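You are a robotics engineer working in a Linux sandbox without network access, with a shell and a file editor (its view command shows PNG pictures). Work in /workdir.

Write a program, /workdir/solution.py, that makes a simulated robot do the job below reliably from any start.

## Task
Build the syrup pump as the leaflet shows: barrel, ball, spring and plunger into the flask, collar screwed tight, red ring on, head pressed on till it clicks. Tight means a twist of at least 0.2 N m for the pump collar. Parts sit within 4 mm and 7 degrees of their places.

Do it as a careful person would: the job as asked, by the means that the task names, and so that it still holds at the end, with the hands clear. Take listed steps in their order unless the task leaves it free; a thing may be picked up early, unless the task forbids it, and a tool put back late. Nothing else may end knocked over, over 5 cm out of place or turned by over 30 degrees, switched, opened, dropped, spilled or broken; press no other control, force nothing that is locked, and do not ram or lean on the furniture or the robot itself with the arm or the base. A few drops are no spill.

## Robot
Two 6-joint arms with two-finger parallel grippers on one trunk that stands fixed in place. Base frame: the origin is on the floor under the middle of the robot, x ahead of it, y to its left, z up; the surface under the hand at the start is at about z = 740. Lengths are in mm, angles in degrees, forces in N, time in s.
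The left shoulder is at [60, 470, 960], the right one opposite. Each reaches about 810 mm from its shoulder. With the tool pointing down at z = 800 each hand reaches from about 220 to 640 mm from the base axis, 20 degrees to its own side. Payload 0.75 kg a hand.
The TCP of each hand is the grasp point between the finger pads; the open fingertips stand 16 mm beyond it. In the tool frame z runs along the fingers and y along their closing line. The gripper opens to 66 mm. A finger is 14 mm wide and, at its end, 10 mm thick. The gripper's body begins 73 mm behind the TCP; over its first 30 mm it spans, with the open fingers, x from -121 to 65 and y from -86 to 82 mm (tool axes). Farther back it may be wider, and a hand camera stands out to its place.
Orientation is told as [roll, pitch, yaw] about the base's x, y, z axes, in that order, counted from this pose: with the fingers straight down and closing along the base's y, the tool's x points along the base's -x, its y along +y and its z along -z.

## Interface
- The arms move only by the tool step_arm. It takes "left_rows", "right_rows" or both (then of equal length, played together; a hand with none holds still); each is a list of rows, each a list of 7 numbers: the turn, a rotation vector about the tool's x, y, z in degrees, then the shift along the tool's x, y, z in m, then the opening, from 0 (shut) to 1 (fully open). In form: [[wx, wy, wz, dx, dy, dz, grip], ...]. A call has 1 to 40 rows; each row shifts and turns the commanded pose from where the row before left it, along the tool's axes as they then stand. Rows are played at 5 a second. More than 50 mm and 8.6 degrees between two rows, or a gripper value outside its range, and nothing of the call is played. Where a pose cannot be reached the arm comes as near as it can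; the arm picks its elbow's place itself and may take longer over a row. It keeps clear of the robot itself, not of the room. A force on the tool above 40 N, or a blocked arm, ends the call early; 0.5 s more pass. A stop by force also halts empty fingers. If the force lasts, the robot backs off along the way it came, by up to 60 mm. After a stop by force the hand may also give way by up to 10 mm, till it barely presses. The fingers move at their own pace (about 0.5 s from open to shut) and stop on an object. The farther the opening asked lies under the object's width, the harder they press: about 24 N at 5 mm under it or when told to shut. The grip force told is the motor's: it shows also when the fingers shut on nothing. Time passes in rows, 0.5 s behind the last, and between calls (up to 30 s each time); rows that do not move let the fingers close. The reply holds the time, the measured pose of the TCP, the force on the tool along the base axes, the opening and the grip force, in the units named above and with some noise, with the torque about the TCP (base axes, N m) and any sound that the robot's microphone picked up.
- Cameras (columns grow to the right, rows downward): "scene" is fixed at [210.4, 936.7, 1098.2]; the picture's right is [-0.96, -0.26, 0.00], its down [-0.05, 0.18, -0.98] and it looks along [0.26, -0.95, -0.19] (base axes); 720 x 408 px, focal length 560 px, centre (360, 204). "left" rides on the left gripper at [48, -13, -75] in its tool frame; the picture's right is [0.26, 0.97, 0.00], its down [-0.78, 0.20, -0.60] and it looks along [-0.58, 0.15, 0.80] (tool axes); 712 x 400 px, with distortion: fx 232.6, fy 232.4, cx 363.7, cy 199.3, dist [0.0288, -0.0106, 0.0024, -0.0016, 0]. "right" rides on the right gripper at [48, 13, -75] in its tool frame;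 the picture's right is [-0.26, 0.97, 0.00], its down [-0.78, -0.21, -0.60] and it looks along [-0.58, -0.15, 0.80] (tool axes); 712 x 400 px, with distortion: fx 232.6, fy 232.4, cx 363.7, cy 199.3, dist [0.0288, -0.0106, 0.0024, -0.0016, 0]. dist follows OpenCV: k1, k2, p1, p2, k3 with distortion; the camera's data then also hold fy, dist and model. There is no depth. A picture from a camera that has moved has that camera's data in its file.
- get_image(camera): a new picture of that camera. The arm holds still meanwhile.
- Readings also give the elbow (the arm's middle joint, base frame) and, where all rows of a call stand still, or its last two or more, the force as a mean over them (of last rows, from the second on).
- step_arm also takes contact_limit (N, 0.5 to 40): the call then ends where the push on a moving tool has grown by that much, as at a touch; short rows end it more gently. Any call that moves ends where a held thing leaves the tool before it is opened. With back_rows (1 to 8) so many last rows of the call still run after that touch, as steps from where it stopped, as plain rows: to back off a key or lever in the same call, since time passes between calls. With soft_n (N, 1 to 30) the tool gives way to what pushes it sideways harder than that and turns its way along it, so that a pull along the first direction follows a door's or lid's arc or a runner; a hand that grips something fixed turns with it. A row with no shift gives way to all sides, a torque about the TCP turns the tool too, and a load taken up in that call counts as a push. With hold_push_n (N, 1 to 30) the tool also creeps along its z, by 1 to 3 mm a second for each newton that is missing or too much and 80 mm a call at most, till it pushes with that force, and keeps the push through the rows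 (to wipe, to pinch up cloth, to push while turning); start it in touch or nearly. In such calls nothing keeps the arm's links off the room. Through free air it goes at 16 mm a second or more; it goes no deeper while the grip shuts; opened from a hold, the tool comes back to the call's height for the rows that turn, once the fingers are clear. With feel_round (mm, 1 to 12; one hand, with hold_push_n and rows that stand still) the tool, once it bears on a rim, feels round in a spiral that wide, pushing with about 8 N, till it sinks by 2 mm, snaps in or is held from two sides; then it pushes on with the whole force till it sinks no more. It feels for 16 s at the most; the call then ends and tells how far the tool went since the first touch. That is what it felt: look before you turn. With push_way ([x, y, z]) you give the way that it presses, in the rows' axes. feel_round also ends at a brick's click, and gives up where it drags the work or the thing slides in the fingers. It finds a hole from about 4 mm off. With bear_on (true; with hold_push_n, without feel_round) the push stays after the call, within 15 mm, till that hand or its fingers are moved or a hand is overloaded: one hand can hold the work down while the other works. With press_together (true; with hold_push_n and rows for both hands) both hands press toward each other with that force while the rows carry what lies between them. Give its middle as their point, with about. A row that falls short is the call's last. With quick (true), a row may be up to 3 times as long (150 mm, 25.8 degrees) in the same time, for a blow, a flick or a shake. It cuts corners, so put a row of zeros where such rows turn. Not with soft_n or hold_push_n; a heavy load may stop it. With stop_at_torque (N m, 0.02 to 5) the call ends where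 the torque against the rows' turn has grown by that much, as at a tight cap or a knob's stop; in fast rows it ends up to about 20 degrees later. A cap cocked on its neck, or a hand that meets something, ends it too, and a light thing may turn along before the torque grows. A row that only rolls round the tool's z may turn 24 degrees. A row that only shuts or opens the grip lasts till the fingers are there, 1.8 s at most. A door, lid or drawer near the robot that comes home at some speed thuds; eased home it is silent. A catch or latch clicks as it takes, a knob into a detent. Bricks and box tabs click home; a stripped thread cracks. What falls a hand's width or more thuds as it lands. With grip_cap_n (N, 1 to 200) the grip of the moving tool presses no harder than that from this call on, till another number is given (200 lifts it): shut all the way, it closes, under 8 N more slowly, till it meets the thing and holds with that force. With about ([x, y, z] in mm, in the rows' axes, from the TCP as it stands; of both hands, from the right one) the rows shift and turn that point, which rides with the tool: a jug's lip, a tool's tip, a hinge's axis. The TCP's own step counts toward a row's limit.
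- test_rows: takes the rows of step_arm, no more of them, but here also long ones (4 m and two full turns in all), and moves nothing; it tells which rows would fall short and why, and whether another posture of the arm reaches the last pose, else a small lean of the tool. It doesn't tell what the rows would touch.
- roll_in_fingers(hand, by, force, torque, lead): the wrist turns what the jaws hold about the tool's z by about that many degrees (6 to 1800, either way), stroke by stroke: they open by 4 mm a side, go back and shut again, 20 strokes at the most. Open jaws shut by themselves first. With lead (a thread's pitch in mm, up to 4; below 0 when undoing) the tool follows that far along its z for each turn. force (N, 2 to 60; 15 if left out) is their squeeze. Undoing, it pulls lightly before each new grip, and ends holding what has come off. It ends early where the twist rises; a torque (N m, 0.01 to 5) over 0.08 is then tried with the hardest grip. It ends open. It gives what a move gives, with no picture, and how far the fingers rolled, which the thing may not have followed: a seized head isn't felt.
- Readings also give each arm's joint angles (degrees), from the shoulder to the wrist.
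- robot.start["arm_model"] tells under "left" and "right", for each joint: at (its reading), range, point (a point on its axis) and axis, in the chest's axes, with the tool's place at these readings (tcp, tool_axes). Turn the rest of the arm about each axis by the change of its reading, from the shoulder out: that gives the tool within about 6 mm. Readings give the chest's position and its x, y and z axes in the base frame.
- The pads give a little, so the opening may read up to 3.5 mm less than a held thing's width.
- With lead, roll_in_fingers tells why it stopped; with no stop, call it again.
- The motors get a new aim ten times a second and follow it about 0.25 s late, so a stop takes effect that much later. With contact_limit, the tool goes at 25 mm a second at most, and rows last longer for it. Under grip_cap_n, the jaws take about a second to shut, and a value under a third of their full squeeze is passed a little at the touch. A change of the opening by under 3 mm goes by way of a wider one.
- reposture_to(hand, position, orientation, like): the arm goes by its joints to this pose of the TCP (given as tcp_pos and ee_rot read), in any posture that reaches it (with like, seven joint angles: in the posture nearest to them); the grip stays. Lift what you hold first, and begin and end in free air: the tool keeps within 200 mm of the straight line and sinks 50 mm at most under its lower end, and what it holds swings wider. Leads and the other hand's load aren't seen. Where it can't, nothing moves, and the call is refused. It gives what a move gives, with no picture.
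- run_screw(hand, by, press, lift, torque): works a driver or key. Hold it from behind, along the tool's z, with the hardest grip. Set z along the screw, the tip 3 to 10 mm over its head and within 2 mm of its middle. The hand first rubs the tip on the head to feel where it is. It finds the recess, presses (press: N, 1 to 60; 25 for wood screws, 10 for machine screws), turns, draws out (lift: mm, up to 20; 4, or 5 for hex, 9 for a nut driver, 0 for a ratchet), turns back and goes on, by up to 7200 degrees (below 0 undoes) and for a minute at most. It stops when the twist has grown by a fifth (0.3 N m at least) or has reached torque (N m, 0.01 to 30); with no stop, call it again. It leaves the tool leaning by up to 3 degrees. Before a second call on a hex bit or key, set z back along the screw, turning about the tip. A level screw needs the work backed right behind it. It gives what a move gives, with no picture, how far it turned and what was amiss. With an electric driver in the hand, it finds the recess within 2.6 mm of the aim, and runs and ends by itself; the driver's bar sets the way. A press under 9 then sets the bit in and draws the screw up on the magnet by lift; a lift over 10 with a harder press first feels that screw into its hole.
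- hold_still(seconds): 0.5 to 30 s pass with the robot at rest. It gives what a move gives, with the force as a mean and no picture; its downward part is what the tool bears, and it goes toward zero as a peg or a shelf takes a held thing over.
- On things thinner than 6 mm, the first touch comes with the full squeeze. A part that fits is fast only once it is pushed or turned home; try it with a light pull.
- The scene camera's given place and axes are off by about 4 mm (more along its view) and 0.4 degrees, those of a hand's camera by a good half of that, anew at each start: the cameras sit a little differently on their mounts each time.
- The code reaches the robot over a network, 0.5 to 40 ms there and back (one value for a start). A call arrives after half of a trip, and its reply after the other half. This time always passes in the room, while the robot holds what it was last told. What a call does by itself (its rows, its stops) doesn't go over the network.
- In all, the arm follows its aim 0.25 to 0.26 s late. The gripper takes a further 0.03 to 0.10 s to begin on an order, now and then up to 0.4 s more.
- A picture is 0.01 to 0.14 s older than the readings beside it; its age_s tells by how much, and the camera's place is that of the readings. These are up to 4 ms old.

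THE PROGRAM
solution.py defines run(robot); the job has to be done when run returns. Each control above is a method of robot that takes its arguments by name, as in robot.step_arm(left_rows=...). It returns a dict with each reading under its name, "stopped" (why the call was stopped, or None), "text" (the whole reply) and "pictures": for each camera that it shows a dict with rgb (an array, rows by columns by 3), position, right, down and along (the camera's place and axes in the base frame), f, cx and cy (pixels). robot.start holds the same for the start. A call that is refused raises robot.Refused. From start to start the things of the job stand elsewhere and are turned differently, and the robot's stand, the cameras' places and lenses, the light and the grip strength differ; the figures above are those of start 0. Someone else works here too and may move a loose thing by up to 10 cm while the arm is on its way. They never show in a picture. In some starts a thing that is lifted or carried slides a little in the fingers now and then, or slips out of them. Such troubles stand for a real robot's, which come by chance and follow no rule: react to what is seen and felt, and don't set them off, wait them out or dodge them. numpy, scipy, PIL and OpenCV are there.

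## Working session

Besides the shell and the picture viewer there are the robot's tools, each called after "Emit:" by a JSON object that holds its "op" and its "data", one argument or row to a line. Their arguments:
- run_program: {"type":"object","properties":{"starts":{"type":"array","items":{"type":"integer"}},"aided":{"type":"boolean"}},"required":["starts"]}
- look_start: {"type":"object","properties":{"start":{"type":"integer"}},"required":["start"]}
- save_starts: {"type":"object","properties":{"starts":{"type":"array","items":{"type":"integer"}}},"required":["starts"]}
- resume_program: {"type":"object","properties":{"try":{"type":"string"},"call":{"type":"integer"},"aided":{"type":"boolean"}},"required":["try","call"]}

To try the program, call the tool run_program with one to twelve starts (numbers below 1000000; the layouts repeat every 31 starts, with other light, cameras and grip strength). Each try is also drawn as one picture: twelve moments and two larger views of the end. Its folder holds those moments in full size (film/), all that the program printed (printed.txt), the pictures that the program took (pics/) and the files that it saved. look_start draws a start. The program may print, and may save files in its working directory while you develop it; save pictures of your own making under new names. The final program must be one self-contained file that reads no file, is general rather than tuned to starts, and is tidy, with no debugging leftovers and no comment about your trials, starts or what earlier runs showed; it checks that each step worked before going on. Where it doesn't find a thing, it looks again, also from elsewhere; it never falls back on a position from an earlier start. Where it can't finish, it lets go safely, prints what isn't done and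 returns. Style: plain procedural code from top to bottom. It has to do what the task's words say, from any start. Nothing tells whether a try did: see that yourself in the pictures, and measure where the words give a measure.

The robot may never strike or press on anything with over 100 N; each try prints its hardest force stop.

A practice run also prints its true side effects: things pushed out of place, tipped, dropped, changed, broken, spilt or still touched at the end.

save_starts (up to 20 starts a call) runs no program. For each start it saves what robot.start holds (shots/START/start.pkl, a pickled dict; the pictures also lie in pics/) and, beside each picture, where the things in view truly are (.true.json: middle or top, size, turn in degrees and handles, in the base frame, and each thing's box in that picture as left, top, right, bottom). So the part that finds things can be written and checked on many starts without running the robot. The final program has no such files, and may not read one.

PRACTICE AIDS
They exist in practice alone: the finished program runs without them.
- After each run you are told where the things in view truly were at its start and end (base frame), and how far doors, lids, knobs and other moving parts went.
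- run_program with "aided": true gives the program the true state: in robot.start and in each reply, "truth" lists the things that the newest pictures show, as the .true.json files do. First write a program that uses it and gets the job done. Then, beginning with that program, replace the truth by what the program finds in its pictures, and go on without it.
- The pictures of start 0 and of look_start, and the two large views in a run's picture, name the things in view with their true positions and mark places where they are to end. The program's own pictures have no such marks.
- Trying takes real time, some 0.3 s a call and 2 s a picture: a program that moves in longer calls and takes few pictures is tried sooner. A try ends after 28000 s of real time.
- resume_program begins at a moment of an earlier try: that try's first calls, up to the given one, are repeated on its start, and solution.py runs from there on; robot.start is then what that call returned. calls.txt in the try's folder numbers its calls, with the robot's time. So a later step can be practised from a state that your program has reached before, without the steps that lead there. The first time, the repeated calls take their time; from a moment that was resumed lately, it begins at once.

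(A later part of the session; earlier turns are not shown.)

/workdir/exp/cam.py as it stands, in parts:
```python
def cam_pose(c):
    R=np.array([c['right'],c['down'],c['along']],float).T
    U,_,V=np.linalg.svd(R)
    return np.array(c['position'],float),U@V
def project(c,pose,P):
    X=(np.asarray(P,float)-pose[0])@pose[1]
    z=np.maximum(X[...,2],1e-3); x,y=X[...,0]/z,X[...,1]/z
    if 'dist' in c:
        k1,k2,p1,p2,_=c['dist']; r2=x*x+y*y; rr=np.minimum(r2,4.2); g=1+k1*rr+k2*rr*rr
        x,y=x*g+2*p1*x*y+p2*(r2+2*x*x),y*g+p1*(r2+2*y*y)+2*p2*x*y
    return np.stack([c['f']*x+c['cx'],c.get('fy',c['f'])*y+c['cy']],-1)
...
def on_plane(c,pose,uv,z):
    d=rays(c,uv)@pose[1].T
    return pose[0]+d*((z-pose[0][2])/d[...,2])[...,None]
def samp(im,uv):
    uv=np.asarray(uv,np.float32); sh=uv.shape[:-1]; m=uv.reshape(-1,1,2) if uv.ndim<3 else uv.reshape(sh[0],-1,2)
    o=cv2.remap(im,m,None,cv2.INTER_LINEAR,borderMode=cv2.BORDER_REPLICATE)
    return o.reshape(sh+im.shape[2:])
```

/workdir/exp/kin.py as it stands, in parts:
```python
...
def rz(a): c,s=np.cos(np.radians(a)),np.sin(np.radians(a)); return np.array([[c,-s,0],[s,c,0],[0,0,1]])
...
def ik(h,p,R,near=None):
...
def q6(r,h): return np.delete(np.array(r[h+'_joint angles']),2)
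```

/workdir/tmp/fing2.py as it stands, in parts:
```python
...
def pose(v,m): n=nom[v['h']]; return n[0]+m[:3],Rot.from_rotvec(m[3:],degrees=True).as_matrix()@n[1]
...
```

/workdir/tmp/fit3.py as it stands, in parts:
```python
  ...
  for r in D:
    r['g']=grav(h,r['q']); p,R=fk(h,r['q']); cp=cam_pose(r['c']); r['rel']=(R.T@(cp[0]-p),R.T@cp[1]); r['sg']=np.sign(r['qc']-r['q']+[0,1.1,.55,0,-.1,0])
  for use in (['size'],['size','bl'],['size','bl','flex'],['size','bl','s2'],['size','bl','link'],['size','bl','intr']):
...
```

```bash
cd /workdir && sed -e "s/for use in (\['size'\].*/for use in (['size','bl','flex'],):/" -e "s/r\['rel'\]=(R.T@(cp\[0\]-p),R.T@cp\[1\]);/r['rel']=(R.T@(cp[0]-p),R.T@cp[1]) if sys.argv[1]=='cam' else NOM[h];/" -e "s/^out=pickle.*/&; NOM=pickle.load(open('tmp\/fing.pkl','rb'))[2]/" tmp/fit3.py > tmp/fit4.py; for m in cam tcp; do OMP_NUM_THREADS=1 python3 tmp/fit4.py $m; done
cat > tmp/t.py <<'E'
for f in('base','kin','cam'): exec(open(f'exp/{f}.py').read())
np.set_printoptions(precision=2,suppress=True,linewidth=250)
s=pickle.load(open('shots/1/start.pkl','rb')); c=s['pictures']['scene']; ps=cam_pose(c)
for z in (820,833,845): print(z,on_plane(c,ps,[[200,226],[400,250],[560,271]],z))
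print('table',on_plane(c,ps,[[515,125],[552,265],[200,225],[220,205]],740))
s=pickle.load(open('shots/0/start.pkl','rb')); c=s['pictures']['scene']; ps=cam_pose(c)
print(on_plane(c,ps,[[525,197]],833), on_plane(c,ps,[[525,197]],900), on_plane(c,ps,[[480,263],[450,400],[110,400],[240,270]],740))
for i in range(0,31,2):
  s=pickle.load(open(f'shots/{i}/start.pkl','rb')); T={t['name'].split()[-1]:t for c in('scene','left','right') for t in __import__('json').load(open(f'shots/{i}/pics/000_{c}.true.json'))['things']}
  if 'leaflet' in T and i<6: print(T['leaflet'])
  b=T['board']; o=[]
  for h in('left','right'):
    c=s['pictures'][h]; ps=cam_pose(c); im=cv2.GaussianBlur(c['rgb'].astype(np.float32),(0,0),1)
    g=np.array([[b['centre'][0]+x,b['centre'][1]+y,748] for x in range(-120,121,20) for y in range(-100,101,20)]); u=project(c,ps,g); u=u[(u[:,1]<120)&(u[:,1]>0)&(u[:,0]>0)&(u[:,0]<712)]
    top=im[:120].reshape(-1,3); L=top.sum(1); t=np.median(top[(L>np.percentile(L,85))&(L<np.percentile(L,95))],0)
    if len(u)>5: o.append((t.round(),(np.median(samp(im,u),0)/t).round(2),(np.median(im[330:380,0:30].reshape(-1,3),0)/t).round(2)))
  print(i,*[x for a in o for x in a])
E
python3 tmp/t.py
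```

```text
t8 l med 0.204 flex[ 0.02 -0.07 -0.13 -0.05]
t8 r med 0.215 flex[ 0.03 -0.34 -0.16  0.13]
15 l med 0.236 flex[ 0.01 -0.06 -0.57 -0.29]
15 r med 0.328 flex[ 0.05 -0.47 -0.38  0.14]
t8 l med 0.189 flex[-0.00 -0.09 -0.12 -0.03]
t8 r med 0.202 flex[ 0.04 -0.26 -0.04  0.23]
15 l med 0.181 flex[ 0.04 -0.09 -0.44 -0.11]
15 r med 0.254 flex[ 0.02 -0.34 -0.23 -0.05]
820 [[ 190.82  459.39  820.  ]
 [ 187.66  -47.78  820.  ]
 [ 180.8  -418.87  820.  ]]
833 [[ 184.5   450.69  833.  ]
 [ 181.41  -46.68  833.  ]
 [ 174.67 -410.61  833.  ]]
845 [[ 178.67  442.65  845.  ]
 [ 175.63  -45.67  845.  ]
 [ 169.02 -402.98  845.  ]]
table [[ 769.54 -439.46  740.  ]
 [ 232.99 -452.8   740.  ]
 [ 232.81  514.3   740.  ]
 [ 305.43  483.63  740.  ]]
[[ 173.92 -604.59  833.  ]] [[ 183.14 -215.2   900.  ]] [[ 268.31 -269.49  740.  ]
 [ 268.74  313.79  740.  ]
 [ 662.44  421.43  740.  ]
 [ 750.93  -85.48  740.  ]]
0 [136. 128. 118.] [0.55 0.58 0.62] [0.11 0.11 0.1 ] [159. 164. 158.] [0.61 0.65 0.7 ] [0.21 0.22 0.22]
{'name': 'pump leaflet', 'centre': [585.0, 363.0, 873.0], 'size': [420.0, 193.0, 265.0], 'yaw': -96.0, 'tilt': 0, 'foot_top_z': [740.0, 1005.0], 'box': [539, 86, 733, 297]}
2 [194. 201. 188.] [0.53 0.56 0.61] [0.13 0.13 0.12] [189. 174. 154.] [0.63 0.67 0.71] [0.25 0.24 0.24]
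{'name': 'pump leaflet', 'centre': [647.0, 115.0, 873.0], 'size': [420.0, 193.0, 265.0], 'yaw': -90.0, 'tilt': 0, 'foot_top_z': [740.0, 1005.0], 'box': [554, 81, 733, 296]}
4 [178. 171. 155.] [0.53 0.56 0.6 ] [0.13 0.13 0.12] [170. 160. 140.] [0.68 0.72 0.78] [0.22 0.22 0.22]
6 [162. 167. 162.] [0.59 0.63 0.67] [0.16 0.16 0.16] [150. 150. 141.] [0.6  0.64 0.68] [0.23 0.23 0.23]
8 [155. 159. 161.] [0.59 0.62 0.67] [0.13 0.13 0.13] [130. 129. 127.] [0.73 0.77 0.85] [0.25 0.25 0.26]
10 [171. 168. 159.] [0.51 0.55 0.59] [0.11 0.1  0.1 ] [129. 130. 123.] [0.64 0.68 0.73] [0.79 0.79 0.77]
12 [160. 156. 144.] [0.56 0.59 0.63] [0.12 0.12 0.11] [150. 149. 136.] [0.61 0.64 0.68] [0.18 0.18 0.18]
14 [161. 154. 142.] [0.51 0.54 0.58] [0.13 0.12 0.11] [148. 148. 135.] [0.62 0.66 0.71] [0.16 0.16 0.16]
16 [159. 167. 156.] [0.48 0.51 0.56] [0.11 0.11 0.11] [129. 129. 120.] [0.55 0.58 0.65] [0.14 0.15 0.14]
18 [141. 142. 140.] [0.54 0.57 0.62] [0.11 0.11 0.11] [159. 151. 144.] [0.6  0.63 0.68] [0.76 0.76 0.75]
20 [159. 155. 144.] [0.61 0.65 0.69] [0.14 0.14 0.13] [152. 144. 130.] [0.63 0.67 0.72] [0.23 0.23 0.23]
22 [173. 163. 154.] [0.58 0.62 0.66] [0.15 0.15 0.14] [179. 171. 159.] [0.73 0.77 0.82] [0.25 0.24 0.25]
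24 [146. 145. 136.] [0.49 0.53 0.57] [0.11 0.11 0.11] [160. 155. 144.] [0.61 0.65 0.7 ] [0.16 0.16 0.16]
26 [144. 146. 143.] [0.56 0.59 0.64] [0.13 0.12 0.12] [130. 132. 132.] [0.63 0.67 0.72] [0.17 0.18 0.18]
28 [185. 186. 170.] [0.36 0.39 0.42] [0.1  0.1  0.09] [149. 146. 132.] [0.59 0.62 0.68] [0.21 0.21 0.21]
30 [136. 132. 122.] [0.62 0.66 0.72] [0.14 0.13 0.13]
```

```bash
cd /workdir && cat > tmp/t.py <<'E'
exec(open('exp/base.py').read()); exec(open('exp/kin.py').read())
np.set_printoptions(precision=2,suppress=True,linewidth=250,formatter={'float':lambda x:f'{x:5.1f}'})
L=pickle.load(open(f'runs/006_start0/log.pkl','rb')); h='left'
A=rz(45)
for j in (2,4):
      D=[d for d in L if d['tag']==f'j{j}' and 'left_tcp_pos' in d]
      for d in D[:24]:
        qc=ik(h,*d['cmd'][h]); print(j,'%.2f'%qc[j],q6(d,h),A@(d['cmd'][h][0]-[430,100,960]),A@(np.array(d['left_tcp_pos'])-[430,100,960]),d['left_ft_force'])
E
python3 tmp/t.py
```

```text
2 56.15 [ 45.0  37.9  56.0  -0.2  88.4  15.1] [ -0.4   0.0  -0.5] [ -0.6   0.7 -20.0] [5.9, -6.8, 0.3]
2 56.25 [ 45.0  37.9  56.2  -0.2  88.3  15.1] [ -0.7   0.0  -1.0] [ -1.0   0.7 -20.9] [7.0, -6.6, 0.8]
2 56.35 [ 45.0  37.9  56.1  -0.2  89.0  15.1] [ -1.1   0.0  -1.6] [ -2.8   0.8 -19.9] [0.3, 0.4, -1.2]
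2 56.45 [ 45.0  37.9  56.1  -0.2  89.0  15.1] [ -1.5   0.0  -2.1] [ -2.8   0.8 -19.7] [1.0, -1.0, -0.9]
2 56.55 [ 45.0  37.8  56.1  -0.2  88.9  15.1] [ -1.8   0.0  -2.6] [ -2.5   0.8 -19.6] [3.1, -2.9, -0.2]
2 56.65 [ 45.0  37.8  56.1  -0.2  88.8  15.1] [ -2.2   0.0  -3.1] [ -2.2   0.8 -19.6] [5.3, -5.1, 0.5]
2 56.75 [ 45.0  37.8  56.5  -0.2  88.6  15.1] [ -2.6   0.0  -3.6] [ -3.0   0.8 -21.4] [6.2, -6.4, 0.3]
2 56.85 [ 45.0  37.8  56.6  -0.2  88.4  15.1] [ -2.9   0.0  -4.2] [ -3.1   0.8 -21.9] [7.0, -6.5, 1.1]
2 56.95 [ 45.0  37.8  56.7  -0.3  88.6  15.1] [ -3.3   0.0  -4.7] [ -3.8   1.1 -22.0] [5.4, -3.9, -0.1]
2 57.05 [ 45.0  37.8  56.7  -0.3  88.6  15.1] [ -3.7   0.0  -5.2] [ -3.9   1.1 -21.9] [4.9, -4.8, -0.2]
2 57.15 [ 45.0  37.8  56.7  -0.1  89.1  15.1] [ -4.1   0.0  -5.7] [ -5.8   0.4 -21.7] [-1.6, 2.0, -1.1]
2 57.25 [ 45.0  37.7  56.7  -0.1  89.2  15.1] [ -4.4   0.0  -6.2] [ -5.9   0.4 -21.6] [0.9, -2.1, -0.9]
2 57.35 [ 45.0  37.7  56.7  -0.1  89.0  15.1] [ -4.8   0.0  -6.7] [ -5.4   0.4 -21.6] [5.4, -5.9, 1.4]
2 57.45 [ 45.0  37.7  56.9  -0.1  88.8  15.1] [ -5.2   0.0  -7.3] [ -5.2   0.1 -22.6] [5.5, -4.9, 0.5]
2 57.55 [ 45.0  37.7  57.4  -0.1  88.5  15.1] [ -5.6   0.0  -7.8] [ -6.2   0.4 -24.9] [5.8, -4.6, 0.4]
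2 57.65 [ 45.0  37.7  57.7  -0.1  88.5  15.1] [ -5.9   0.0  -8.3] [ -7.3   0.5 -26.3] [6.6, -7.3, 0.4]
2 57.75 [ 45.0  37.7  57.7  -0.2  88.8  15.1] [ -6.3   0.0  -8.8] [ -8.3   0.6 -26.2] [1.7, -1.5, -0.1]
2 57.85 [ 45.0  37.7  57.7  -0.2  88.8  15.1] [ -6.7   0.0  -9.3] [ -8.3   0.6 -26.1] [1.3, -1.3, -0.8]
2 57.95 [ 45.0  37.6  57.7  -0.2  88.7  15.1] [ -7.1   0.0  -9.8] [ -8.3   0.6 -26.1] [5.5, -4.9, 1.5]
2 58.05 [ 45.0  37.6  57.8  -0.2  88.7  15.1] [ -7.5   0.0 -10.3] [ -8.4   0.5 -26.4] [6.3, -5.6, 1.1]
2 58.15 [ 45.0  37.6  57.9  -0.3  88.6  15.1] [ -7.9   0.0 -10.8] [ -8.5   0.6 -26.7] [5.2, -5.9, 0.5]
2 58.25 [ 45.0  37.6  57.9  -0.3  88.6  15.1] [ -8.2   0.0 -11.4] [ -8.6   0.5 -26.7] [4.1, -4.1, 0.3]
2 58.35 [ 45.0  37.6  57.9  -0.1  88.8  15.1] [ -8.6   0.0 -11.9] [ -9.5   0.1 -26.5] [2.7, -3.8, -0.2]
2 58.45 [ 45.0  37.6  57.9  -0.1  88.8  15.1] [ -9.0   0.0 -12.4] [ -9.5   0.1 -26.5] [3.1, -2.6, -0.6]
4 88.36 [ 45.1  37.5  56.3  -0.1  89.0  15.1] [ -0.3   0.0   0.0] [ -3.5  -0.1 -17.3] [1.5, -1.1, -0.9]
4 88.46 [ 45.1  37.5  56.3  -0.1  88.9  15.1] [ -0.7   0.0   0.0] [ -3.3  -0.1 -16.9] [0.3, -0.5, -0.5]
4 88.56 [ 45.1  37.4  56.3  -0.1  88.9  15.1] [ -1.0   0.0   0.0] [ -3.3  -0.1 -16.8] [2.8, -2.1, -0.6]
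4 88.66 [ 45.1  37.5  55.9  -0.2  89.6  15.1] [ -1.4   0.0   0.0] [ -4.2   0.1 -15.0] [-4.0, 2.9, -1.8]
4 88.76 [ 45.1  37.4  55.9  -0.2  89.6  15.1] [ -1.7   0.0   0.0] [ -4.2   0.1 -14.9] [1.4, -1.6, 0.2]
4 88.86 [ 45.1  37.4  55.9  -0.2  89.6  15.1] [ -2.1   0.0   0.0] [ -4.2   0.1 -14.9] [2.6, -2.0, 0.2]
4 88.96 [ 45.1  37.4  55.9  -0.2  89.6  15.1] [ -2.4   0.0   0.0] [ -4.2   0.1 -14.8] [1.5, -1.6, 0.6]
4 89.06 [ 45.1  37.4  55.9  -0.2  89.8  15.1] [ -2.8   0.0   0.0] [ -4.7   0.1 -14.7] [0.2, -1.0, -1.3]
4 89.16 [ 45.1  37.4  55.9  -0.2  89.8  15.1] [ -3.1   0.0   0.0] [ -4.7   0.2 -14.6] [0.5, 0.1, -1.1]
4 89.26 [ 45.1  37.4  55.9  -0.2  89.8  15.1] [ -3.5   0.0   0.0] [ -4.7   0.2 -14.6] [2.4, -2.6, -0.9]
4 89.36 [ 45.1  37.4  55.9  -0.2  89.8  15.1] [ -3.8   0.0   0.0] [ -4.7   0.2 -14.5] [4.3, -4.7, 0.7]
4 89.46 [ 45.1  37.4  55.9  -0.1  90.2  15.1] [ -4.2   0.0   0.0] [ -6.2  -0.1 -14.2] [-0.9, 0.2, -1.3]
4 89.56 [ 45.1  37.4  55.9  -0.2  90.2  15.1] [ -4.5   0.0   0.1] [ -6.2   0.2 -14.1] [2.2, -2.1, -1.0]
4 89.66 [ 45.1  37.4  55.9  -0.2  90.2  15.1] [ -4.9   0.0   0.1] [ -6.2   0.2 -14.0] [1.7, -3.1, -0.3]
4 89.76 [ 45.1  37.4  55.9  -0.2  90.1  15.1] [ -5.2   0.0   0.1] [ -6.0   0.2 -14.0] [2.9, -2.8, 0.6]
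4 89.86 [ 45.1  37.4  55.6  -0.2  91.1  15.1] [ -5.6   0.0   0.1] [ -8.3   0.0 -12.3] [-4.9, 3.7, -1.4]
4 89.96 [ 45.1  37.4  55.4  -0.2  91.2  15.1] [ -5.9   0.0   0.1] [ -8.2  -0.0 -11.7] [-2.5, 3.2, -1.1]
4 90.06 [ 45.1  37.4  55.5  -0.2  91.1  15.1] [ -6.3   0.0   0.1] [ -8.1   0.0 -11.7] [3.3, -2.7, 0.9]
4 90.16 [ 45.1  37.4  55.5  -0.2  91.1  15.1] [ -6.6   0.0   0.1] [ -8.1   0.0 -11.7] [3.0, -3.0, 0.8]
4 90.26 [ 45.1  37.4  55.5  -0.2  91.1  15.1] [ -7.0   0.0   0.1] [ -8.1   0.0 -11.8] [2.2, -3.1, 0.4]
4 90.36 [ 45.1  37.4  55.5  -0.2  91.1  15.1] [ -7.3   0.0   0.1] [ -8.1   0.0 -11.8] [2.9, -3.1, 1.3]
4 90.46 [ 45.1  37.4  55.5  -0.2  91.1  15.1] [ -7.7   0.0   0.1] [ -8.1   0.0 -11.8] [2.6, -2.1, 0.8]
4 90.56 [ 45.1  37.4  55.2  -0.2  91.9  15.1] [ -8.0   0.0   0.2] [ -9.8  -0.1 -10.5] [-5.3, 4.9, -1.0]
4 90.66 [ 45.1  37.4  55.2  -0.2  91.9  15.1] [ -8.4   0.0   0.2] [ -9.8   0.0 -10.4] [-4.5, 4.5, -1.9]
```

```bash
mkdir -p /workdir/src && cd /workdir && cat > src/10_core.py <<'E'
"""Builds the syrup pump: barrel, ball, spring, plunger, collar, ring and head go onto the flask.

Lengths are in mm, angles in degrees. A pose is a pair (place, axes) in the base frame.
"""
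import cv2
import numpy as np
from scipy import ndimage
from scipy.optimize import least_squares
from scipy.spatial.transform import Rotation

HANDS = ("left", "right")
SIDE = {"left": 1, "right": -1}
UP = np.array([0.0, 0.0, 1.0])
TABLE_Z, BOARD_Z = 740.0, 748.0
FULL_OPEN = 66.0

STATE = {}


class Trouble(Exception):
    """A step did not work out."""


# ---------------------------------------------------------------- geometry

def unit(v):
    v = np.asarray(v, float)
    return v / (np.linalg.norm(v, axis=-1, keepdims=True) + 1e-12)


def turn(vector):
    return Rotation.from_rotvec(vector, degrees=True).as_matrix()


def turn_of(axes):
    return Rotation.from_matrix(axes).as_rotvec(degrees=True)


def about_y(angle):
    c, s = np.cos(np.radians(angle)), np.sin(np.radians(angle))
    return np.array([[c, 0, s], [0, 1, 0], [-s, 0, c]])


def about_z(angle):
    c, s = np.cos(np.radians(angle)), np.sin(np.radians(angle))
    return np.array([[c, -s, 0], [s, c, 0], [0, 0, 1]])


def heading(angle):
    return about_z(angle)[:, 0]


def bearing(v):
    return np.degrees(np.arctan2(v[1], v[0]))


def wrap(angle):
    return (angle + 180) % 360 - 180


def angle_between(a, b):
    return np.degrees(np.arccos(np.clip(unit(a) @ unit(b), -1, 1)))


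def frame_on(axis):
    """Axes whose z is the given direction."""
    z = unit(axis)
    x = unit(np.cross([0, 1, 0] if abs(z[1]) < 0.9 else [1, 0, 0], z))
    return np.column_stack([x, np.cross(z, x), z])


# ---------------------------------------------------------------- the arms' kinematics

UPPER_ARM = np.array([59.55, 0.0, 300.0])
FOREARM, WRIST_TO_TCP = 300.0, 199.8
TOOL_DOWN = np.diag([-1.0, 1.0, -1.0])
JOINT_LOW = np.array([-60, -60, 22, -150, 14, -168])
JOINT_HIGH = np.array([130, 66, 160, 150, 120, 168])


def shoulder(hand):
    return np.array([60.0, 470.0 * SIDE[hand], 960.0])


def links(hand, q):
    """The elbow, the wrist, the tool's axes and the six joint axes."""
    s = SIDE[hand]
    waist = about_z(-s * q[0])
    fore = waist @ about_y(q[1] + q[2])
    rolled = fore @ about_z(-s * q[3])
    tool = rolled @ about_y(q[4]) @ about_z(-s * q[5])
    elbow = shoulder(hand) + waist @ about_y(q[1]) @ UPPER_ARM
    axes = np.array([-s * UP, waist[:, 1], waist[:, 1], -s * fore[:, 2], rolled[:, 1], -s * tool[:, 2]])
    return elbow, elbow + FOREARM * fore[:, 2], tool, axes


def forward(hand, q):
    _, wrist, tool, _ = links(hand, q)
    return wrist + WRIST_TO_TCP * tool[:, 2], tool


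def inverse(hand, place, axes):
    """The joint angles for a pose; out of reach, those of the stretched arm."""
    s = SIDE[hand]
    wrist = place - WRIST_TO_TCP * axes[:, 2] - shoulder(hand)
    upper = np.linalg.norm(UPPER_ARM)
    crook = np.arctan2(UPPER_ARM[0], UPPER_ARM[2])
    bend = np.arccos(np.clip((wrist @ wrist - upper ** 2 - FOREARM ** 2) / (2 * upper * FOREARM), -1, 1))
    lean = np.arctan2(np.hypot(*wrist[:2]), wrist[2])
    lean -= np.arctan2(FOREARM * np.sin(bend), upper + FOREARM * np.cos(bend))
    q = np.degrees([-s * np.arctan2(wrist[1], wrist[0]), lean - crook, bend + crook])
    m = (about_z(-s * q[0]) @ about_y(q[1] + q[2])).T @ axes
    return np.r_[q, np.degrees([-s * np.arctan2(m[1, 2], m[0, 2]), np.arccos(np.clip(m[2, 2], -1, 1)),
                                -s * np.arctan2(m[2, 1], -m[2, 0])])]


def weight_torque(hand, q):
    """The torque of the arm's own weight on each joint, N m."""
    elbow, wrist, tool, axes = links(hand, q)
    base = shoulder(hand)
    points = np.array([base, base, elbow, wrist, wrist, wrist])
    centres = np.array([(base + elbow) / 2, 0.45 * elbow + 0.55 * wrist, wrist + tool @ [-10, 0, 90]])
    carried = np.array([[0.8, 0.7, 0.9]] * 2 + [[0, 0.7, 0.9]] + [[0, 0, 0.9]] * 3)
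    moment = carried @ centres - carried.sum(1)[:, None] * points
    return 0.00981 * (moment[:, 0] * axes[:, 1] - moment[:, 1] * axes[:, 0])


def joint_error(hand, q):
    """What the joints truly stand beyond their readings."""
    arm = STATE[hand]
    return arm["offsets"] + arm["flex"] * (weight_torque(hand, q) - [0, 7, 3.8, 0, 0, 0])


def true_pose(hand, q):
    return forward(hand, q + joint_error(hand, q))


def joints_for(hand, place, axes):
    """The readings at which the tool truly has this pose."""
    q = inverse(hand, place, axes)
    return q - joint_error(hand, q)


def joint_margin(q):
    return min((q - JOINT_LOW).min(), (JOINT_HIGH - q).min())


def sag_and_drag(hand, q):
    """How far each joint hangs beyond its command, and how far friction makes it trail."""
    load = weight_torque(hand, q)
    sag = [0, 0.35, 0, 0, -0.15, 0] + load * [0, 0.1, 0.17, 0.4, 0.3, 0]
    return sag, np.array([0.27, 0.13 * abs(load[1]), 0.45, 0.25, 0.2, 0.4])


# ---------------------------------------------------------------- moving

def take_reply(reply):
    STATE["reply"] = reply
    for hand in HANDS:
        axes = Rotation.from_euler("xyz", reply[hand + "_ee_rot"], degrees=True).as_matrix() @ TOOL_DOWN
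        STATE[hand]["q"] = inverse(hand, np.array(reply[hand + "_tcp_pos"], float), axes)
        STATE[hand]["width"] = reply[hand + "_grip_width"]
    return reply


def begin(robot):
    STATE.clear()
    STATE["robot"] = robot
    for hand in HANDS:
        STATE[hand] = {"offsets": np.zeros(6), "flex": np.zeros(6), "mount": np.zeros(6), "grip": FULL_OPEN}
    take_reply(robot.start)
    for hand in HANDS:
        STATE[hand]["command"] = STATE[hand]["q"].copy()


def tool_pose(hand):
    return true_pose(hand, STATE[hand]["q"])


def play(hand, commands, **options):
    """Sends joint commands, one a row. Returns why the arm was stopped, if it was."""
    arm = STATE[hand]
    rows = []
    place, axes = forward(hand, arm["command"])
    for q in commands:
        goal, goal_axes = forward(hand, q)
        spin = turn_of(axes.T @ goal_axes)
        count = int(max(np.linalg.norm(goal - place) / 48, np.linalg.norm(spin) / 8.4)) + 1
        for k in range(count):
            shift = (axes @ turn(spin * k / count)).T @ (goal - place) / count / 1000
            rows.append([float(v) for v in (*(spin / count), *shift, arm["grip"] / FULL_OPEN)])
        place, axes = goal, goal_axes
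    arm["command"] = np.array(commands[-1])
    for k in range(0, len(rows), 40):
        reply = take_reply(STATE["robot"].step_arm(**{hand + "_rows": rows[k:k + 40]}, **options))
        if reply["stopped"]:
            lose_command(hand)
            return reply["stopped"]
    return None


def lose_command(hand):
    """After a move that the robot steered itself, the command is only known roughly."""
    arm = STATE[hand]
    arm["command"] = arm["q"] - sag_and_drag(hand, arm["q"])[0]
    arm["lost"] = True


def renew_command(hand):
    """In free air, gives the arm an absolute command at the place where it stands."""
    arm = STATE[hand]
    command = arm["q"] - sag_and_drag(hand, arm["q"])[0]
    place, axes = forward(hand, command)
    angles = Rotation.from_matrix(axes @ TOOL_DOWN).as_euler("xyz", degrees=True)
    try:
        take_reply(STATE["robot"].reposture_to(hand=hand, position=place.tolist(), orientation=angles.tolist(),
                                               like=np.insert(command, 2, 0).tolist()))
    except STATE["robot"].Refused:
        return
    arm["command"], arm["lost"] = command, False


def follow(hand, path, **options):
    """Leads the joints along a list of readings, making up for sag and friction."""
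    commands, last, way = [], STATE[hand]["q"].copy(), np.zeros(6)
    for q in path:
        moved = abs(q - last) > 0.08
        way[moved] = np.sign(q - last)[moved]
        last[moved] = q[moved]
        sag, drag = sag_and_drag(hand, q)
        commands.append(q - sag + way * drag)
    return play(hand, commands, **options)


def joint_path(hand, start, goal, step=35.0):
    """Readings along a move by the joints, gentle at its ends."""
    rough = [forward(hand, start + (goal - start) * t) for t in np.linspace(0, 1, 7)]
    length = sum(max(np.linalg.norm(b[0] - a[0]) / step, np.linalg.norm(turn_of(a[1].T @ b[1])) / 7)
                 for a, b in zip(rough, rough[1:]))
    shares = np.cumsum([0.5] + [1.0] * int(length) + [0.5, 0.2])
    return [start + (goal - start) * t for t in shares / shares[-1]]


def straight_path(hand, start, goal, step=10.0):
    """Readings along a straight move between two true poses."""
    spin = turn_of(start[1].T @ goal[1])
    count = int(max(np.linalg.norm(goal[0] - start[0]) / step, np.linalg.norm(spin) / 5)) + 1
    return [joints_for(hand, start[0] + (goal[0] - start[0]) * t, start[1] @ turn(spin * t))
            for t in np.arange(1, count + 1) / count]


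def move_joints(hand, goal, step=35.0):
    return follow(hand, joint_path(hand, STATE[hand]["q"], np.asarray(goal, float), step))


def move_straight(hand, place, axes, step=10.0, **options):
    return follow(hand, straight_path(hand, tool_pose(hand), (place, axes), step), **options)


def set_grip(hand, width, **options):
    STATE[hand]["grip"] = float(np.clip(width, 0, FULL_OPEN))
    play(hand, [STATE[hand]["command"]] * 2, **options)
    return STATE[hand]["width"]

E
cat > src/20_camera.py <<'E'

# ---------------------------------------------------------------- the hand cameras

LEFT_CAMERA_PLACE = np.array([47.8, -12.7, -74.85])
LEFT_CAMERA_AXES = Rotation.from_matrix(np.array([[0.2558, 0.9667, 0.0], [-0.776, 0.2054, -0.5965],
                                                  [-0.5766, 0.1526, 0.8026]]).T).as_matrix()


def camera_in_tool(hand):
    mirror = np.array([1, SIDE[hand], 1])
    axes = mirror[:, None] * LEFT_CAMERA_AXES * [SIDE[hand], 1, 1]
    mount = STATE[hand]["mount"]
    return LEFT_CAMERA_PLACE * mirror + mount[:3], turn(mount[3:]) @ axes


def camera_pose(hand, q):
    place, axes = true_pose(hand, q)
    offset, twist = camera_in_tool(hand)
    return place + axes @ offset, axes @ twist


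def project(view, points, pose=None):
    place, axes = view["pose"] if pose is None else pose
    lens = view["lens"]
    seen = (np.asarray(points, float) - place) @ axes
    depth = np.maximum(seen[..., 2], 0.01)
    x, y = seen[..., 0] / depth, seen[..., 1] / depth
    k1, k2, p1, p2 = lens["dist"][:4]
    r2 = np.minimum(x * x + y * y, 4.2)
    gain = 1 + k1 * r2 + k2 * r2 * r2
    near = r2 < 4.2
    return np.stack([lens["f"] * (x * gain + near * (2 * p1 * x * y + p2 * (r2 + 2 * x * x))) + lens["cx"],
                     lens["fy"] * (y * gain + near * (p1 * (r2 + 2 * y * y) + 2 * p2 * x * y)) + lens["cy"]], -1)


def rays(view, pixels):
    """Directions of pixels in the camera's own axes."""
    lens = view["lens"]
    pixels = np.asarray(pixels, float)
    a, b = (pixels[..., 0] - lens["cx"]) / lens["f"], (pixels[..., 1] - lens["cy"]) / lens["fy"]
    k1, k2, p1, p2 = lens["dist"][:4]
    x, y = a, b
    for _ in range(8):
        r2 = np.minimum(x * x + y * y, 4.2)
        gain = 1 + k1 * r2 + k2 * r2 * r2
        x, y = (a - 2 * p1 * x * y - p2 * (r2 + 2 * x * x)) / gain, (b - p1 * (r2 + 2 * y * y) - 2 * p2 * x * y) / gain
    return np.stack([x, y, np.ones_like(x)], -1)


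def on_plane(pose, directions, height):
    d = directions @ pose[1].T
    return pose[0] + d * ((height - pose[0][2]) / np.minimum(d[..., 2], -1e-3))[..., None]


def sample(image, pixels):
    """The picture's values at these pixels; zero outside it."""
    flat = np.clip(np.asarray(pixels, np.float32).reshape(-1, 2), -9999, 9999)
    padded = np.zeros(((len(flat) // 1024 + 1) * 1024, 2), np.float32)
    padded[:len(flat)] = flat
    values = cv2.remap(image, padded.reshape(-1, 1024, 2), None, cv2.INTER_LINEAR, borderMode=cv2.BORDER_CONSTANT)
    return values.reshape((-1,) + image.shape[2:])[:len(flat)].reshape(np.shape(pixels)[:-1] + image.shape[2:])


def blur(image, sigma):
    return cv2.GaussianBlur(image.astype(np.float32), (0, 0), sigma)

E
cat > tmp/plan_survey.py <<'E'
exec(open('src/10_core.py').read()); exec(open('src/20_camera.py').read())
import pickle
np.set_printoptions(precision=2,suppress=True,linewidth=200)
for h in HANDS: STATE[h]={"offsets": np.zeros(6), "flex": np.zeros(6), "mount": np.zeros(6)}
lens=pickle.load(open('shots/0/start.pkl','rb'))['pictures']['left']
free=np.ones((400,712),np.float32); cv2.fillPoly(free,[np.array([[0,400],[130,260],[140,180],[210,135],[365,125],[560,200],[600,290],[712,400]])],0)
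FREE={'left':free,'right':np.ascontiguousarray(np.roll(free[:,::-1],16,1))}
rng=np.random.default_rng(0)
gx,gy=np.meshgrid(np.arange(240,721,20),np.arange(-400,341,20)); G=np.c_[gx.ravel(),gy.ravel(),np.full(gx.size,750)]
boards=[(375,-185),(425,-35),(525,-85),(410,-245),(470,-20)]
def edge(b):
    t=np.linspace(-1,1,8); P=[];N=[]
    for s in(-1,1):
        P+=[[b[0]+160*s,b[1]+135*k,748] for k in t]+[[b[0]+160*k,b[1]+135*s,748] for k in t]; N+=[[1,0,0]]*8+[[0,1,0]]*8
    return np.array(P),np.array(N,float)
res={}
for h in HANDS:
    s=SIDE[h]; C=[]
    while len(C)<1500:
        p=np.array([rng.uniform(280,500),rng.uniform(-330,100) if s<0 else rng.uniform(-60,380),rng.uniform(955,1010)])
        R=Rotation.from_euler('xyz',[rng.uniform(-35,35),rng.uniform(-40,25),rng.uniform(-120,120)],degrees=True).as_matrix()@TOOL_DOWN
        q=inverse(h,p,R)
        if joint_margin(q)<8 or q[4]<30 or abs(q[3])>70 or abs(q[5])>140: continue
        body=p+np.array([[x,y,z] for x in(-125,65) for y in(-86,86) for z in(-73,-130)])@R.T
        if body[:,2].min()<960 or body[:,0].max()>590 or body[:,1].min()<-430 or (s>0 and body[:,1].min()<-140) or (s<0 and body[:,1].max()>180): continue
        v={'lens':lens,'pose':camera_pose(h,q)}
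        d=np.linalg.norm(G-v['pose'][0],axis=1); cosz=(v['pose'][0][2]-750)/d
        cov=sample(FREE[h],project(v,G))*np.clip((330/d)**2,0,1)*(cosz>.55)
        I=[]
        for b in boards:
            P,N=edge(b); u=project(v,P); ok=sample(FREE[h],u)>.9; t=unit(project(v,P+np.cross(N,UP))-u); n=np.c_[-t[:,1],t[:,0]]
            J=np.array([((project(v,P,camera_pose(h,q+np.eye(6)[j]*.1))-u)*n).sum(1)*10 for j in range(6)]).T[ok]; I.append(J.T@J)
        C.append((q,cov,np.array(I)))
    res[h]=C
def score(sel):
    cov={h:sum(res[h][i][1] for i in sel[h]) for h in HANDS}; tot=cov['left']+cov['right']
    sc=-np.exp(-tot*1.2).mean()*30-np.exp(-cov['left']*1.5)[G[:,1]>60].mean()*5
    for h in HANDS:
        I=sum(res[h][i][2] for i in sel[h])/4+np.eye(6)*.3; sc-=np.sqrt(np.trace(np.linalg.inv(I),axis1=1,axis2=2)).mean()*4
    return sc
sel={h:list(range(8)) for h in HANDS}
for it in range(3):
    for h in HANDS:
        for k in range(8):
            best=max(range(1500),key=lambda i:score({**sel,h:sel[h][:k]+[i]+sel[h][k+1:]})); sel[h][k]=best
    print(score(sel))
import itertools
for h in HANDS:
    Q=[res[h][i][0] for i in sel[h]]; park=np.array([18,-12,112,0,81,18])
    o=min(itertools.permutations(range(8)),key=lambda o:sum(abs(a-b).max() for a,b in zip([park]+[Q[i] for i in o],[Q[i] for i in o]+[park])))
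    Q=[Q[i].round() for i in o]; print(h,[[int(x) for x in q] for q in Q])
    print([forward(h,q)[0].round() for q in Q], min(forward(h,a+(b-a)*t)[0][2] for a,b in zip([park]+Q,Q+[park]) for t in np.linspace(0,1,9)))
tot=sum(res[h][i][1] for h in HANDS for i in sel[h]).reshape(gx.shape); print(tot[::4,::3].round(1))
E
OMP_NUM_THREADS=1 python3 tmp/plan_survey.py
```

```text
-3.6600917741456716
-3.5362094348128412
-3.358687814512594
left [[70, -3, 121, -42, 52, 99], [55, 32, 59, 8, 95, 40], [63, 36, 50, 0, 80, 60], [54, 45, 39, -15, 71, 28], [42, 3, 110, 43, 49, -58], [2, 6, 107, 46, 63, -73], [22, -2, 105, 8, 71, -84], [40, 5, 106, -27, 45, -24]]
[array([283., 166., 961.]), array([318.,  54., 981.]), array([320., -40., 995.]), array([474., -16., 987.]), array([310., 107., 987.]), array([457., 328., 986.]), array([386., 310., 997.]), array([448., 228., 978.])] 960.8062040664756
right [[60, -25, 134, -40, 62, 18], [36, 16, 91, 17, 52, 76], [57, 33, 63, -24, 82, 91], [57, 51, 31, -25, 78, 61], [46, 41, 37, 3, 98, 7], [42, 29, 67, -16, 106, -69], [25, 6, 109, 52, 41, -45], [22, 4, 107, 31, 39, -20]]
[array([ 286., -305., 1001.]), array([ 438., -139.,  964.]), array([411., -77., 965.]), array([474.,  16., 975.]), array([ 434.,  -68., 1011.]), array([ 409., -227.,  984.]), array([ 438., -180.,  988.]), array([ 468., -235.,  991.])] 953.0302177198369
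[[1.7 1.6 2.1 2.1 2.3 2.1 1.7 1.1 0.9]
 [2.6 2.8 3.7 3.5 3.3 4.1 3.1 2.3 2.1]
 [1.4 3.5 3.2 2.4 4.  5.  4.4 3.7 1.7]
 [3.2 4.1 4.2 4.3 3.4 5.4 3.9 3.3 1.7]
 [2.4 4.9 2.7 2.7 5.1 6.  4.  3.3 1. ]
 [1.6 4.2 3.6 4.1 4.  5.8 5.2 3.8 1.7]
 [2.4 4.  2.6 3.4 2.9 3.7 5.3 3.1 2.5]
 [1.8 2.4 4.3 4.1 2.6 3.  3.7 3.5 3. ]
 [2.  2.8 3.8 2.4 3.6 2.8 3.  3.1 2.6]
 [1.9 3.  3.4 3.2 2.1 1.9 1.7 2.6 1.7]]
```

```bash
cd /workdir && df -h . | tail -1 && cat >> src/20_camera.py <<'E'

def make_view(hand, picture):
    arm = STATE[hand]
    return {"hand": hand, "rgb": np.asarray(picture["rgb"], np.float32), "q": arm["q"].copy(), "width": arm["width"],
            "lens": {key: picture[key] for key in ("f", "fy", "cx", "cy", "dist")}, "pose": camera_pose(hand, arm["q"])}


def look(hand):
    return make_view(hand, STATE["robot"].get_image(camera=hand)["pictures"][hand])

E
cat > dev_wrap.py <<'E'

# ---- development only
import pickle as _pickle, traceback as _tb, time as _time
class _Rec:
    def __init__(s,r): s.r=r; s.start=r.start; s.Refused=r.Refused; s.log=[]; s.n=0; s._put('start',{},r.start)
    def _put(s,name,kw,rep):
        d={k:v for k,v in rep.items() if k!='pictures'}; d['pictures']={c:{k:v for k,v in p.items() if k!='rgb'} for c,p in (rep.get('pictures') or {}).items()}
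        s.log.append(dict(n=s.n,name=name,kw=kw,rep=d,cal={h:{k:np.copy(v) for k,v in STATE[h].items() if k in('offsets','flex','mount','command','q','width')} for h in HANDS if h in STATE}))
    def __getattr__(s,name):
        def f(**kw):
            s.n+=1; rep=getattr(s.r,name)(**kw); s._put(name,kw,rep); return rep
        return f
NOTES=[]
def truth(name):
    for e in STATE['robot'].log[::-1]:
        for t in e['rep'].get('truth') or []:
            if name in t['name']: return t
_run=run
def run(robot):
    np.set_printoptions(precision=2,suppress=True,linewidth=200)
    r=_Rec(robot); t=_time.time()
    try: _run(r)
    except Exception: print(_tb.format_exc())
    finally:
        _pickle.dump(dict(log=r.log,notes=NOTES),open('log.pkl','wb'))
E
cat > devlib.py <<'E'
import glob, pickle, os, sys
for _f in sorted(glob.glob('/workdir/src/*.py')): exec(compile(open(_f).read(),_f,'exec'))
np.set_printoptions(precision=2,suppress=True,linewidth=200)
def load(run):
    d=pickle.load(open(f'/workdir/runs/{run}/log.pkl','rb')); return d['log'],d['notes']
def getpic(run,e,h):
    p=dict(e['rep']['pictures'][h]); p['rgb']=cv2.imread(f"/workdir/runs/{run}/pics/{e['n']:03d}_{h}.png")[...,::-1].copy(); return p
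def reset():
    STATE.clear()
    for h in HANDS: STATE[h]={"offsets": np.zeros(6), "flex": np.zeros(6), "mount": np.zeros(6), "grip": 66.0}
def views_of(run,only=None,cal=False):
    L,_=load(run); reset(); out=[]
    for e in L:
        if 'left_tcp_pos' in e['rep']: take_reply(e['rep'])
        for h in e['rep']['pictures']:
            if h in HANDS and (only is None or e['n'] in only):
                if cal and e['cal']:
                    for g in HANDS: STATE[g].update({k:e['cal'][g][k] for k in('offsets','flex','mount')})
                v=make_view(h,getpic(run,e,h)); v['n']=e['n']; out.append(v)
    return out
def truths(run):
    T={}
    for e in load(run)[0]:
        for t in e['rep'].get('truth') or []: T[t['name'].split()[-1]]=t
    return T
def show(ims,cols,path='/workdir/tmp/a.png',gamma=.75):
    ims=[np.dstack([i]*3) if i.ndim==2 else i for i in ims]; H=max(i.shape[0] for i in ims); W=max(i.shape[1] for i in ims)
    ims=[np.pad(i,((0,H-i.shape[0]),(0,W-i.shape[1]),(0,0))) for i in ims]
    while len(ims)%cols: ims.append(np.zeros_like(ims[0]))
    a=np.vstack([np.hstack(ims[k:k+cols]) for k in range(0,len(ims),cols)])
    cv2.imwrite(path,(255*(np.clip(a,0,255)/255.)**gamma).astype(np.uint8)[...,::-1])
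E
cat > exp/survey.py <<'E'
PARK = [18, -12, 112, 0, 81, 18]
SURVEY = {"left": [[70, -3, 121, -42, 52, 99], [55, 32, 59, 8, 95, 40], [63, 36, 50, 0, 80, 60], [54, 45, 39, -15, 71, 28], [42, 3, 110, 43, 49, -58], [2, 6, 107, 46, 63, -73], [22, -2, 105, 8, 71, -84], [40, 5, 106, -27, 45, -24]],
"right": [[60, -25, 134, -40, 62, 18], [36, 16, 91, 17, 52, 76], [57, 33, 63, -24, 82, 91], [57, 51, 31, -25, 78, 61], [46, 41, 37, 3, 98, 7], [42, 29, 67, -16, 106, -69], [25, 6, 109, 52, 41, -45], [22, 4, 107, 31, 39, -20]]}
def run(robot):
    begin(robot)
    for h in HANDS:
        move_joints(h,PARK); renew_command(h)
    for h in HANDS:
        set_grip(h,0)
        for k,q in enumerate(SURVEY[h]):
            s=move_joints(h,q); look(h)
            if s or abs(STATE[h]['q']-q).max()>1.5: print(h,k,s,STATE[h]['q']-q)
        for w in(30,66):
            set_grip(h,w); look(h)
        move_joints(h,PARK)
E
cat > build.sh <<'E'
#!/bin/bash
# build.sh [extra files...] : development build
cat src/*.py "$@" dev_wrap.py > solution.py
python3 -m py_compile solution.py
E
chmod +x build.sh; ./build.sh exp/survey.py
```

```text
/dev/vda        252G  2.1G   80G   3% /
```

Emit:
{"op": "run_program", "data": {
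  "starts": [0,1,2,3],
  "aided": true
}}

```text
start 0: the program ran to its end; ended at 63 s after 48 calls; force stops 0; side effects: none; picture: runs/007_start0/film.png
truly, at the start (base frame, mm): syrup flask middle [575.0, 216.0, 815.0], turned -19.0 degrees; pump barrel middle [454.0, 215.0, 752.0], turned 60.0 degrees; valve ball middle [343.0, 29.0, 754.0], turned -52.0 degrees; pump spring middle [406.0, -182.0, 755.0], turned -76.0 degrees; pump plunger middle [570.0, -10.0, 785.0], turned -88.0 degrees; portion ring middle [386.0, 94.0, 754.0], turned 46.0 degrees; pump collar middle [443.0, -111.0, 758.0], turned -59.0 degrees; pump head middle [573.0, -118.0, 762.0], turned -59.0 degrees; pump parts board middle [466.0, -19.0, 766.0], turned -88.0 degrees
truly, at the end (base frame, mm): syrup flask middle [575.0, 216.0, 815.0], turned -19.0 degrees; pump barrel middle [454.0, 215.0, 752.0], turned 60.0 degrees; valve ball middle [343.0, 29.0, 754.0], turned -52.0 degrees; pump spring middle [406.0, -182.0, 755.0], turned -76.0 degrees; pump plunger middle [570.0, -10.0, 785.0], turned -88.0 degrees; portion ring middle [386.0, 94.0, 754.0], turned 46.0 degrees; pump collar middle [443.0, -111.0, 758.0], turned -59.0 degrees; pump head middle [573.0, -118.0, 762.0], turned -59.0 degrees

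start 1: the program ran to its end; ended at 63 s after 48 calls; force stops 0; side effects: none; picture: runs/007_start1/film.png
truly, at the start (base frame, mm): syrup flask middle [428.0, 176.0, 815.0], turned -158.0 degrees; pump barrel middle [396.0, -93.0, 760.0], turned 36.0 degrees; valve ball middle [488.0, -104.0, 754.0], turned 58.0 degrees; pump spring middle [429.0, -281.0, 763.0], turned -130.0 degrees; pump plunger middle [480.0, -180.0, 785.0], turned -90.0 degrees; portion ring middle [276.0, 30.0, 746.0], turned 60.0 degrees; pump collar middle [493.0, 62.0, 750.0], turned -86.0 degrees; pump head middle [549.0, -232.0, 762.0], turned 96.0 degrees; pump parts board middle [375.0, -185.0, 766.0], turned -90.0 degrees; pump leaflet middle [657.0, 126.0, 873.0], turned -88.0 degrees
truly, at the end (base frame, mm): syrup flask middle [428.0, 176.0, 815.0], turned -158.0 degrees; pump barrel middle [396.0, -93.0, 760.0], turned 36.0 degrees; valve ball middle [488.0, -104.0, 754.0], turned 58.0 degrees; pump spring middle [429.0, -281.0, 763.0], turned -130.0 degrees; pump plunger middle [480.0, -180.0, 785.0], turned -90.0 degrees; portion ring middle [276.0, 30.0, 746.0], turned 60.0 degrees; pump collar middle [493.0, 62.0, 750.0], turned -86.0 degrees; pump head middle [549.0, -232.0, 762.0], turned 96.0 degrees; pump parts board middle [375.0, -185.0, 766.0], turned -90.0 degrees; scrap tray middle [435.0, 660.0, 755.0], turned -90.0 degrees

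start 2: the program ran to its end; ended at 63 s after 48 calls; force stops 0; side effects: none; picture: runs/007_start2/film.png
truly, at the start (base frame, mm): syrup flask middle [313.0, 289.0, 815.0], turned 31.0 degrees; pump barrel middle [413.0, -77.0, 760.0], turned -123.0 degrees; valve ball middle [287.0, -178.0, 754.0], turned -26.0 degrees; pump spring middle [446.0, 2.0, 763.0], turned -44.0 degrees; pump plunger middle [483.0, -61.0, 785.0], turned -95.0 degrees; portion ring middle [261.0, 175.0, 746.0], turned 98.0 degrees; pump collar middle [521.0, -152.0, 758.0], turned -108.0 degrees; pump head middle [327.0, 144.0, 754.0], turned -34.0 degrees; pump parts board middle [378.0, -58.0, 766.0], turned -95.0 degrees; pump leaflet middle [585.0, 363.0, 873.0], turned -96.0 degrees
truly, at the end (base frame, mm): syrup flask middle [313.0, 289.0, 815.0], turned 31.0 degrees; pump barrel middle [413.0, -77.0, 760.0], turned -123.0 degrees; valve ball middle [287.0, -178.0, 754.0], turned -26.0 degrees; pump spring middle [446.0, 2.0, 763.0], turned -44.0 degrees; pump plunger middle [483.0, -61.0, 785.0], turned -95.0 degrees; portion ring middle [261.0, 175.0, 746.0], turned 98.0 degrees; pump collar middle [521.0, -152.0, 758.0], turned -108.0 degrees; pump head middle [327.0, 144.0, 754.0], turned -34.0 degrees; pump leaflet middle [585.0, 363.0, 873.0], turned -96.0 degrees; pump parts board middle [378.0, -58.0, 766.0], turned -95.0 degrees

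start 3: the program ran to its end; ended at 63 s after 48 calls; force stops 0; side effects: none; picture: runs/007_start3/film.png
truly, at the start (base frame, mm): syrup flask middle [416.0, 280.0, 815.0], turned -86.0 degrees; pump barrel middle [622.0, 76.0, 755.0], turned 31.0 degrees; valve ball middle [560.0, -233.0, 746.0], turned 158.0 degrees; pump spring middle [306.0, -138.0, 755.0], turned 123.0 degrees; pump plunger middle [583.0, -78.0, 785.0], turned -91.0 degrees; portion ring middle [537.0, 25.0, 754.0], turned -116.0 degrees; pump collar middle [436.0, 20.0, 758.0], turned 137.0 degrees; pump head middle [612.0, 1.0, 762.0], turned 69.0 degrees; pump parts board middle [478.0, -82.0, 766.0], turned -91.0 degrees
truly, at the end (base frame, mm): syrup flask middle [416.0, 280.0, 815.0], turned -86.0 degrees; pump barrel middle [622.0, 76.0, 755.0], turned 31.0 degrees; valve ball middle [560.0, -233.0, 746.0], turned 158.0 degrees; pump spring middle [306.0, -138.0, 755.0], turned 123.0 degrees; pump plunger middle [583.0, -78.0, 785.0], turned -91.0 degrees; portion ring middle [537.0, 25.0, 754.0], turned -116.0 degrees; pump collar middle [436.0, 20.0, 758.0], turned 137.0 degrees; pump head middle [612.0, 1.0, 762.0], turned 69.0 degrees; pump parts board middle [478.0, -82.0, 766.0], turned -91.0 degrees
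```

```bash
cd /workdir; cat runs/007_start*/printed.txt; python3 - <<'E'
from devlib import *
V=views_of('007_start1')
show([cv2.resize(v['rgb'],None,fx=.5,fy=.5,interpolation=cv2.INTER_AREA) for v in V[2:]],4)
E
```

```text
[ WARN:0@0.318] global loadsave.cpp:275 findDecoder imread_('/workdir/runs/007_start1/pics/007_left.png'): can't open/read file: check file path/integrity
Traceback (most recent call last):
  File "<stdin>", line 2, in <module>
  File "/workdir/devlib.py", line 19, in views_of
    v=make_view(h,getpic(run,e,h)); v['n']=e['n']; out.append(v)
                  ~~~~~~^^^^^^^^^
  File "/workdir/devlib.py", line 7, in getpic
    p=dict(e['rep']['pictures'][h]); p['rgb']=cv2.imread(f"/workdir/runs/{run}/pics/{e['n']:03d}_{h}.png")[...,::-1].copy(); return p
                                              ~~~~~~~~~~~~~~~~~~~~~~~~~~~~~~~~~~~~~~~~~~~~~~~~~~~~~~~~~~~~^^^^^^^^^^
TypeError: 'NoneType' object is not subscriptable
```

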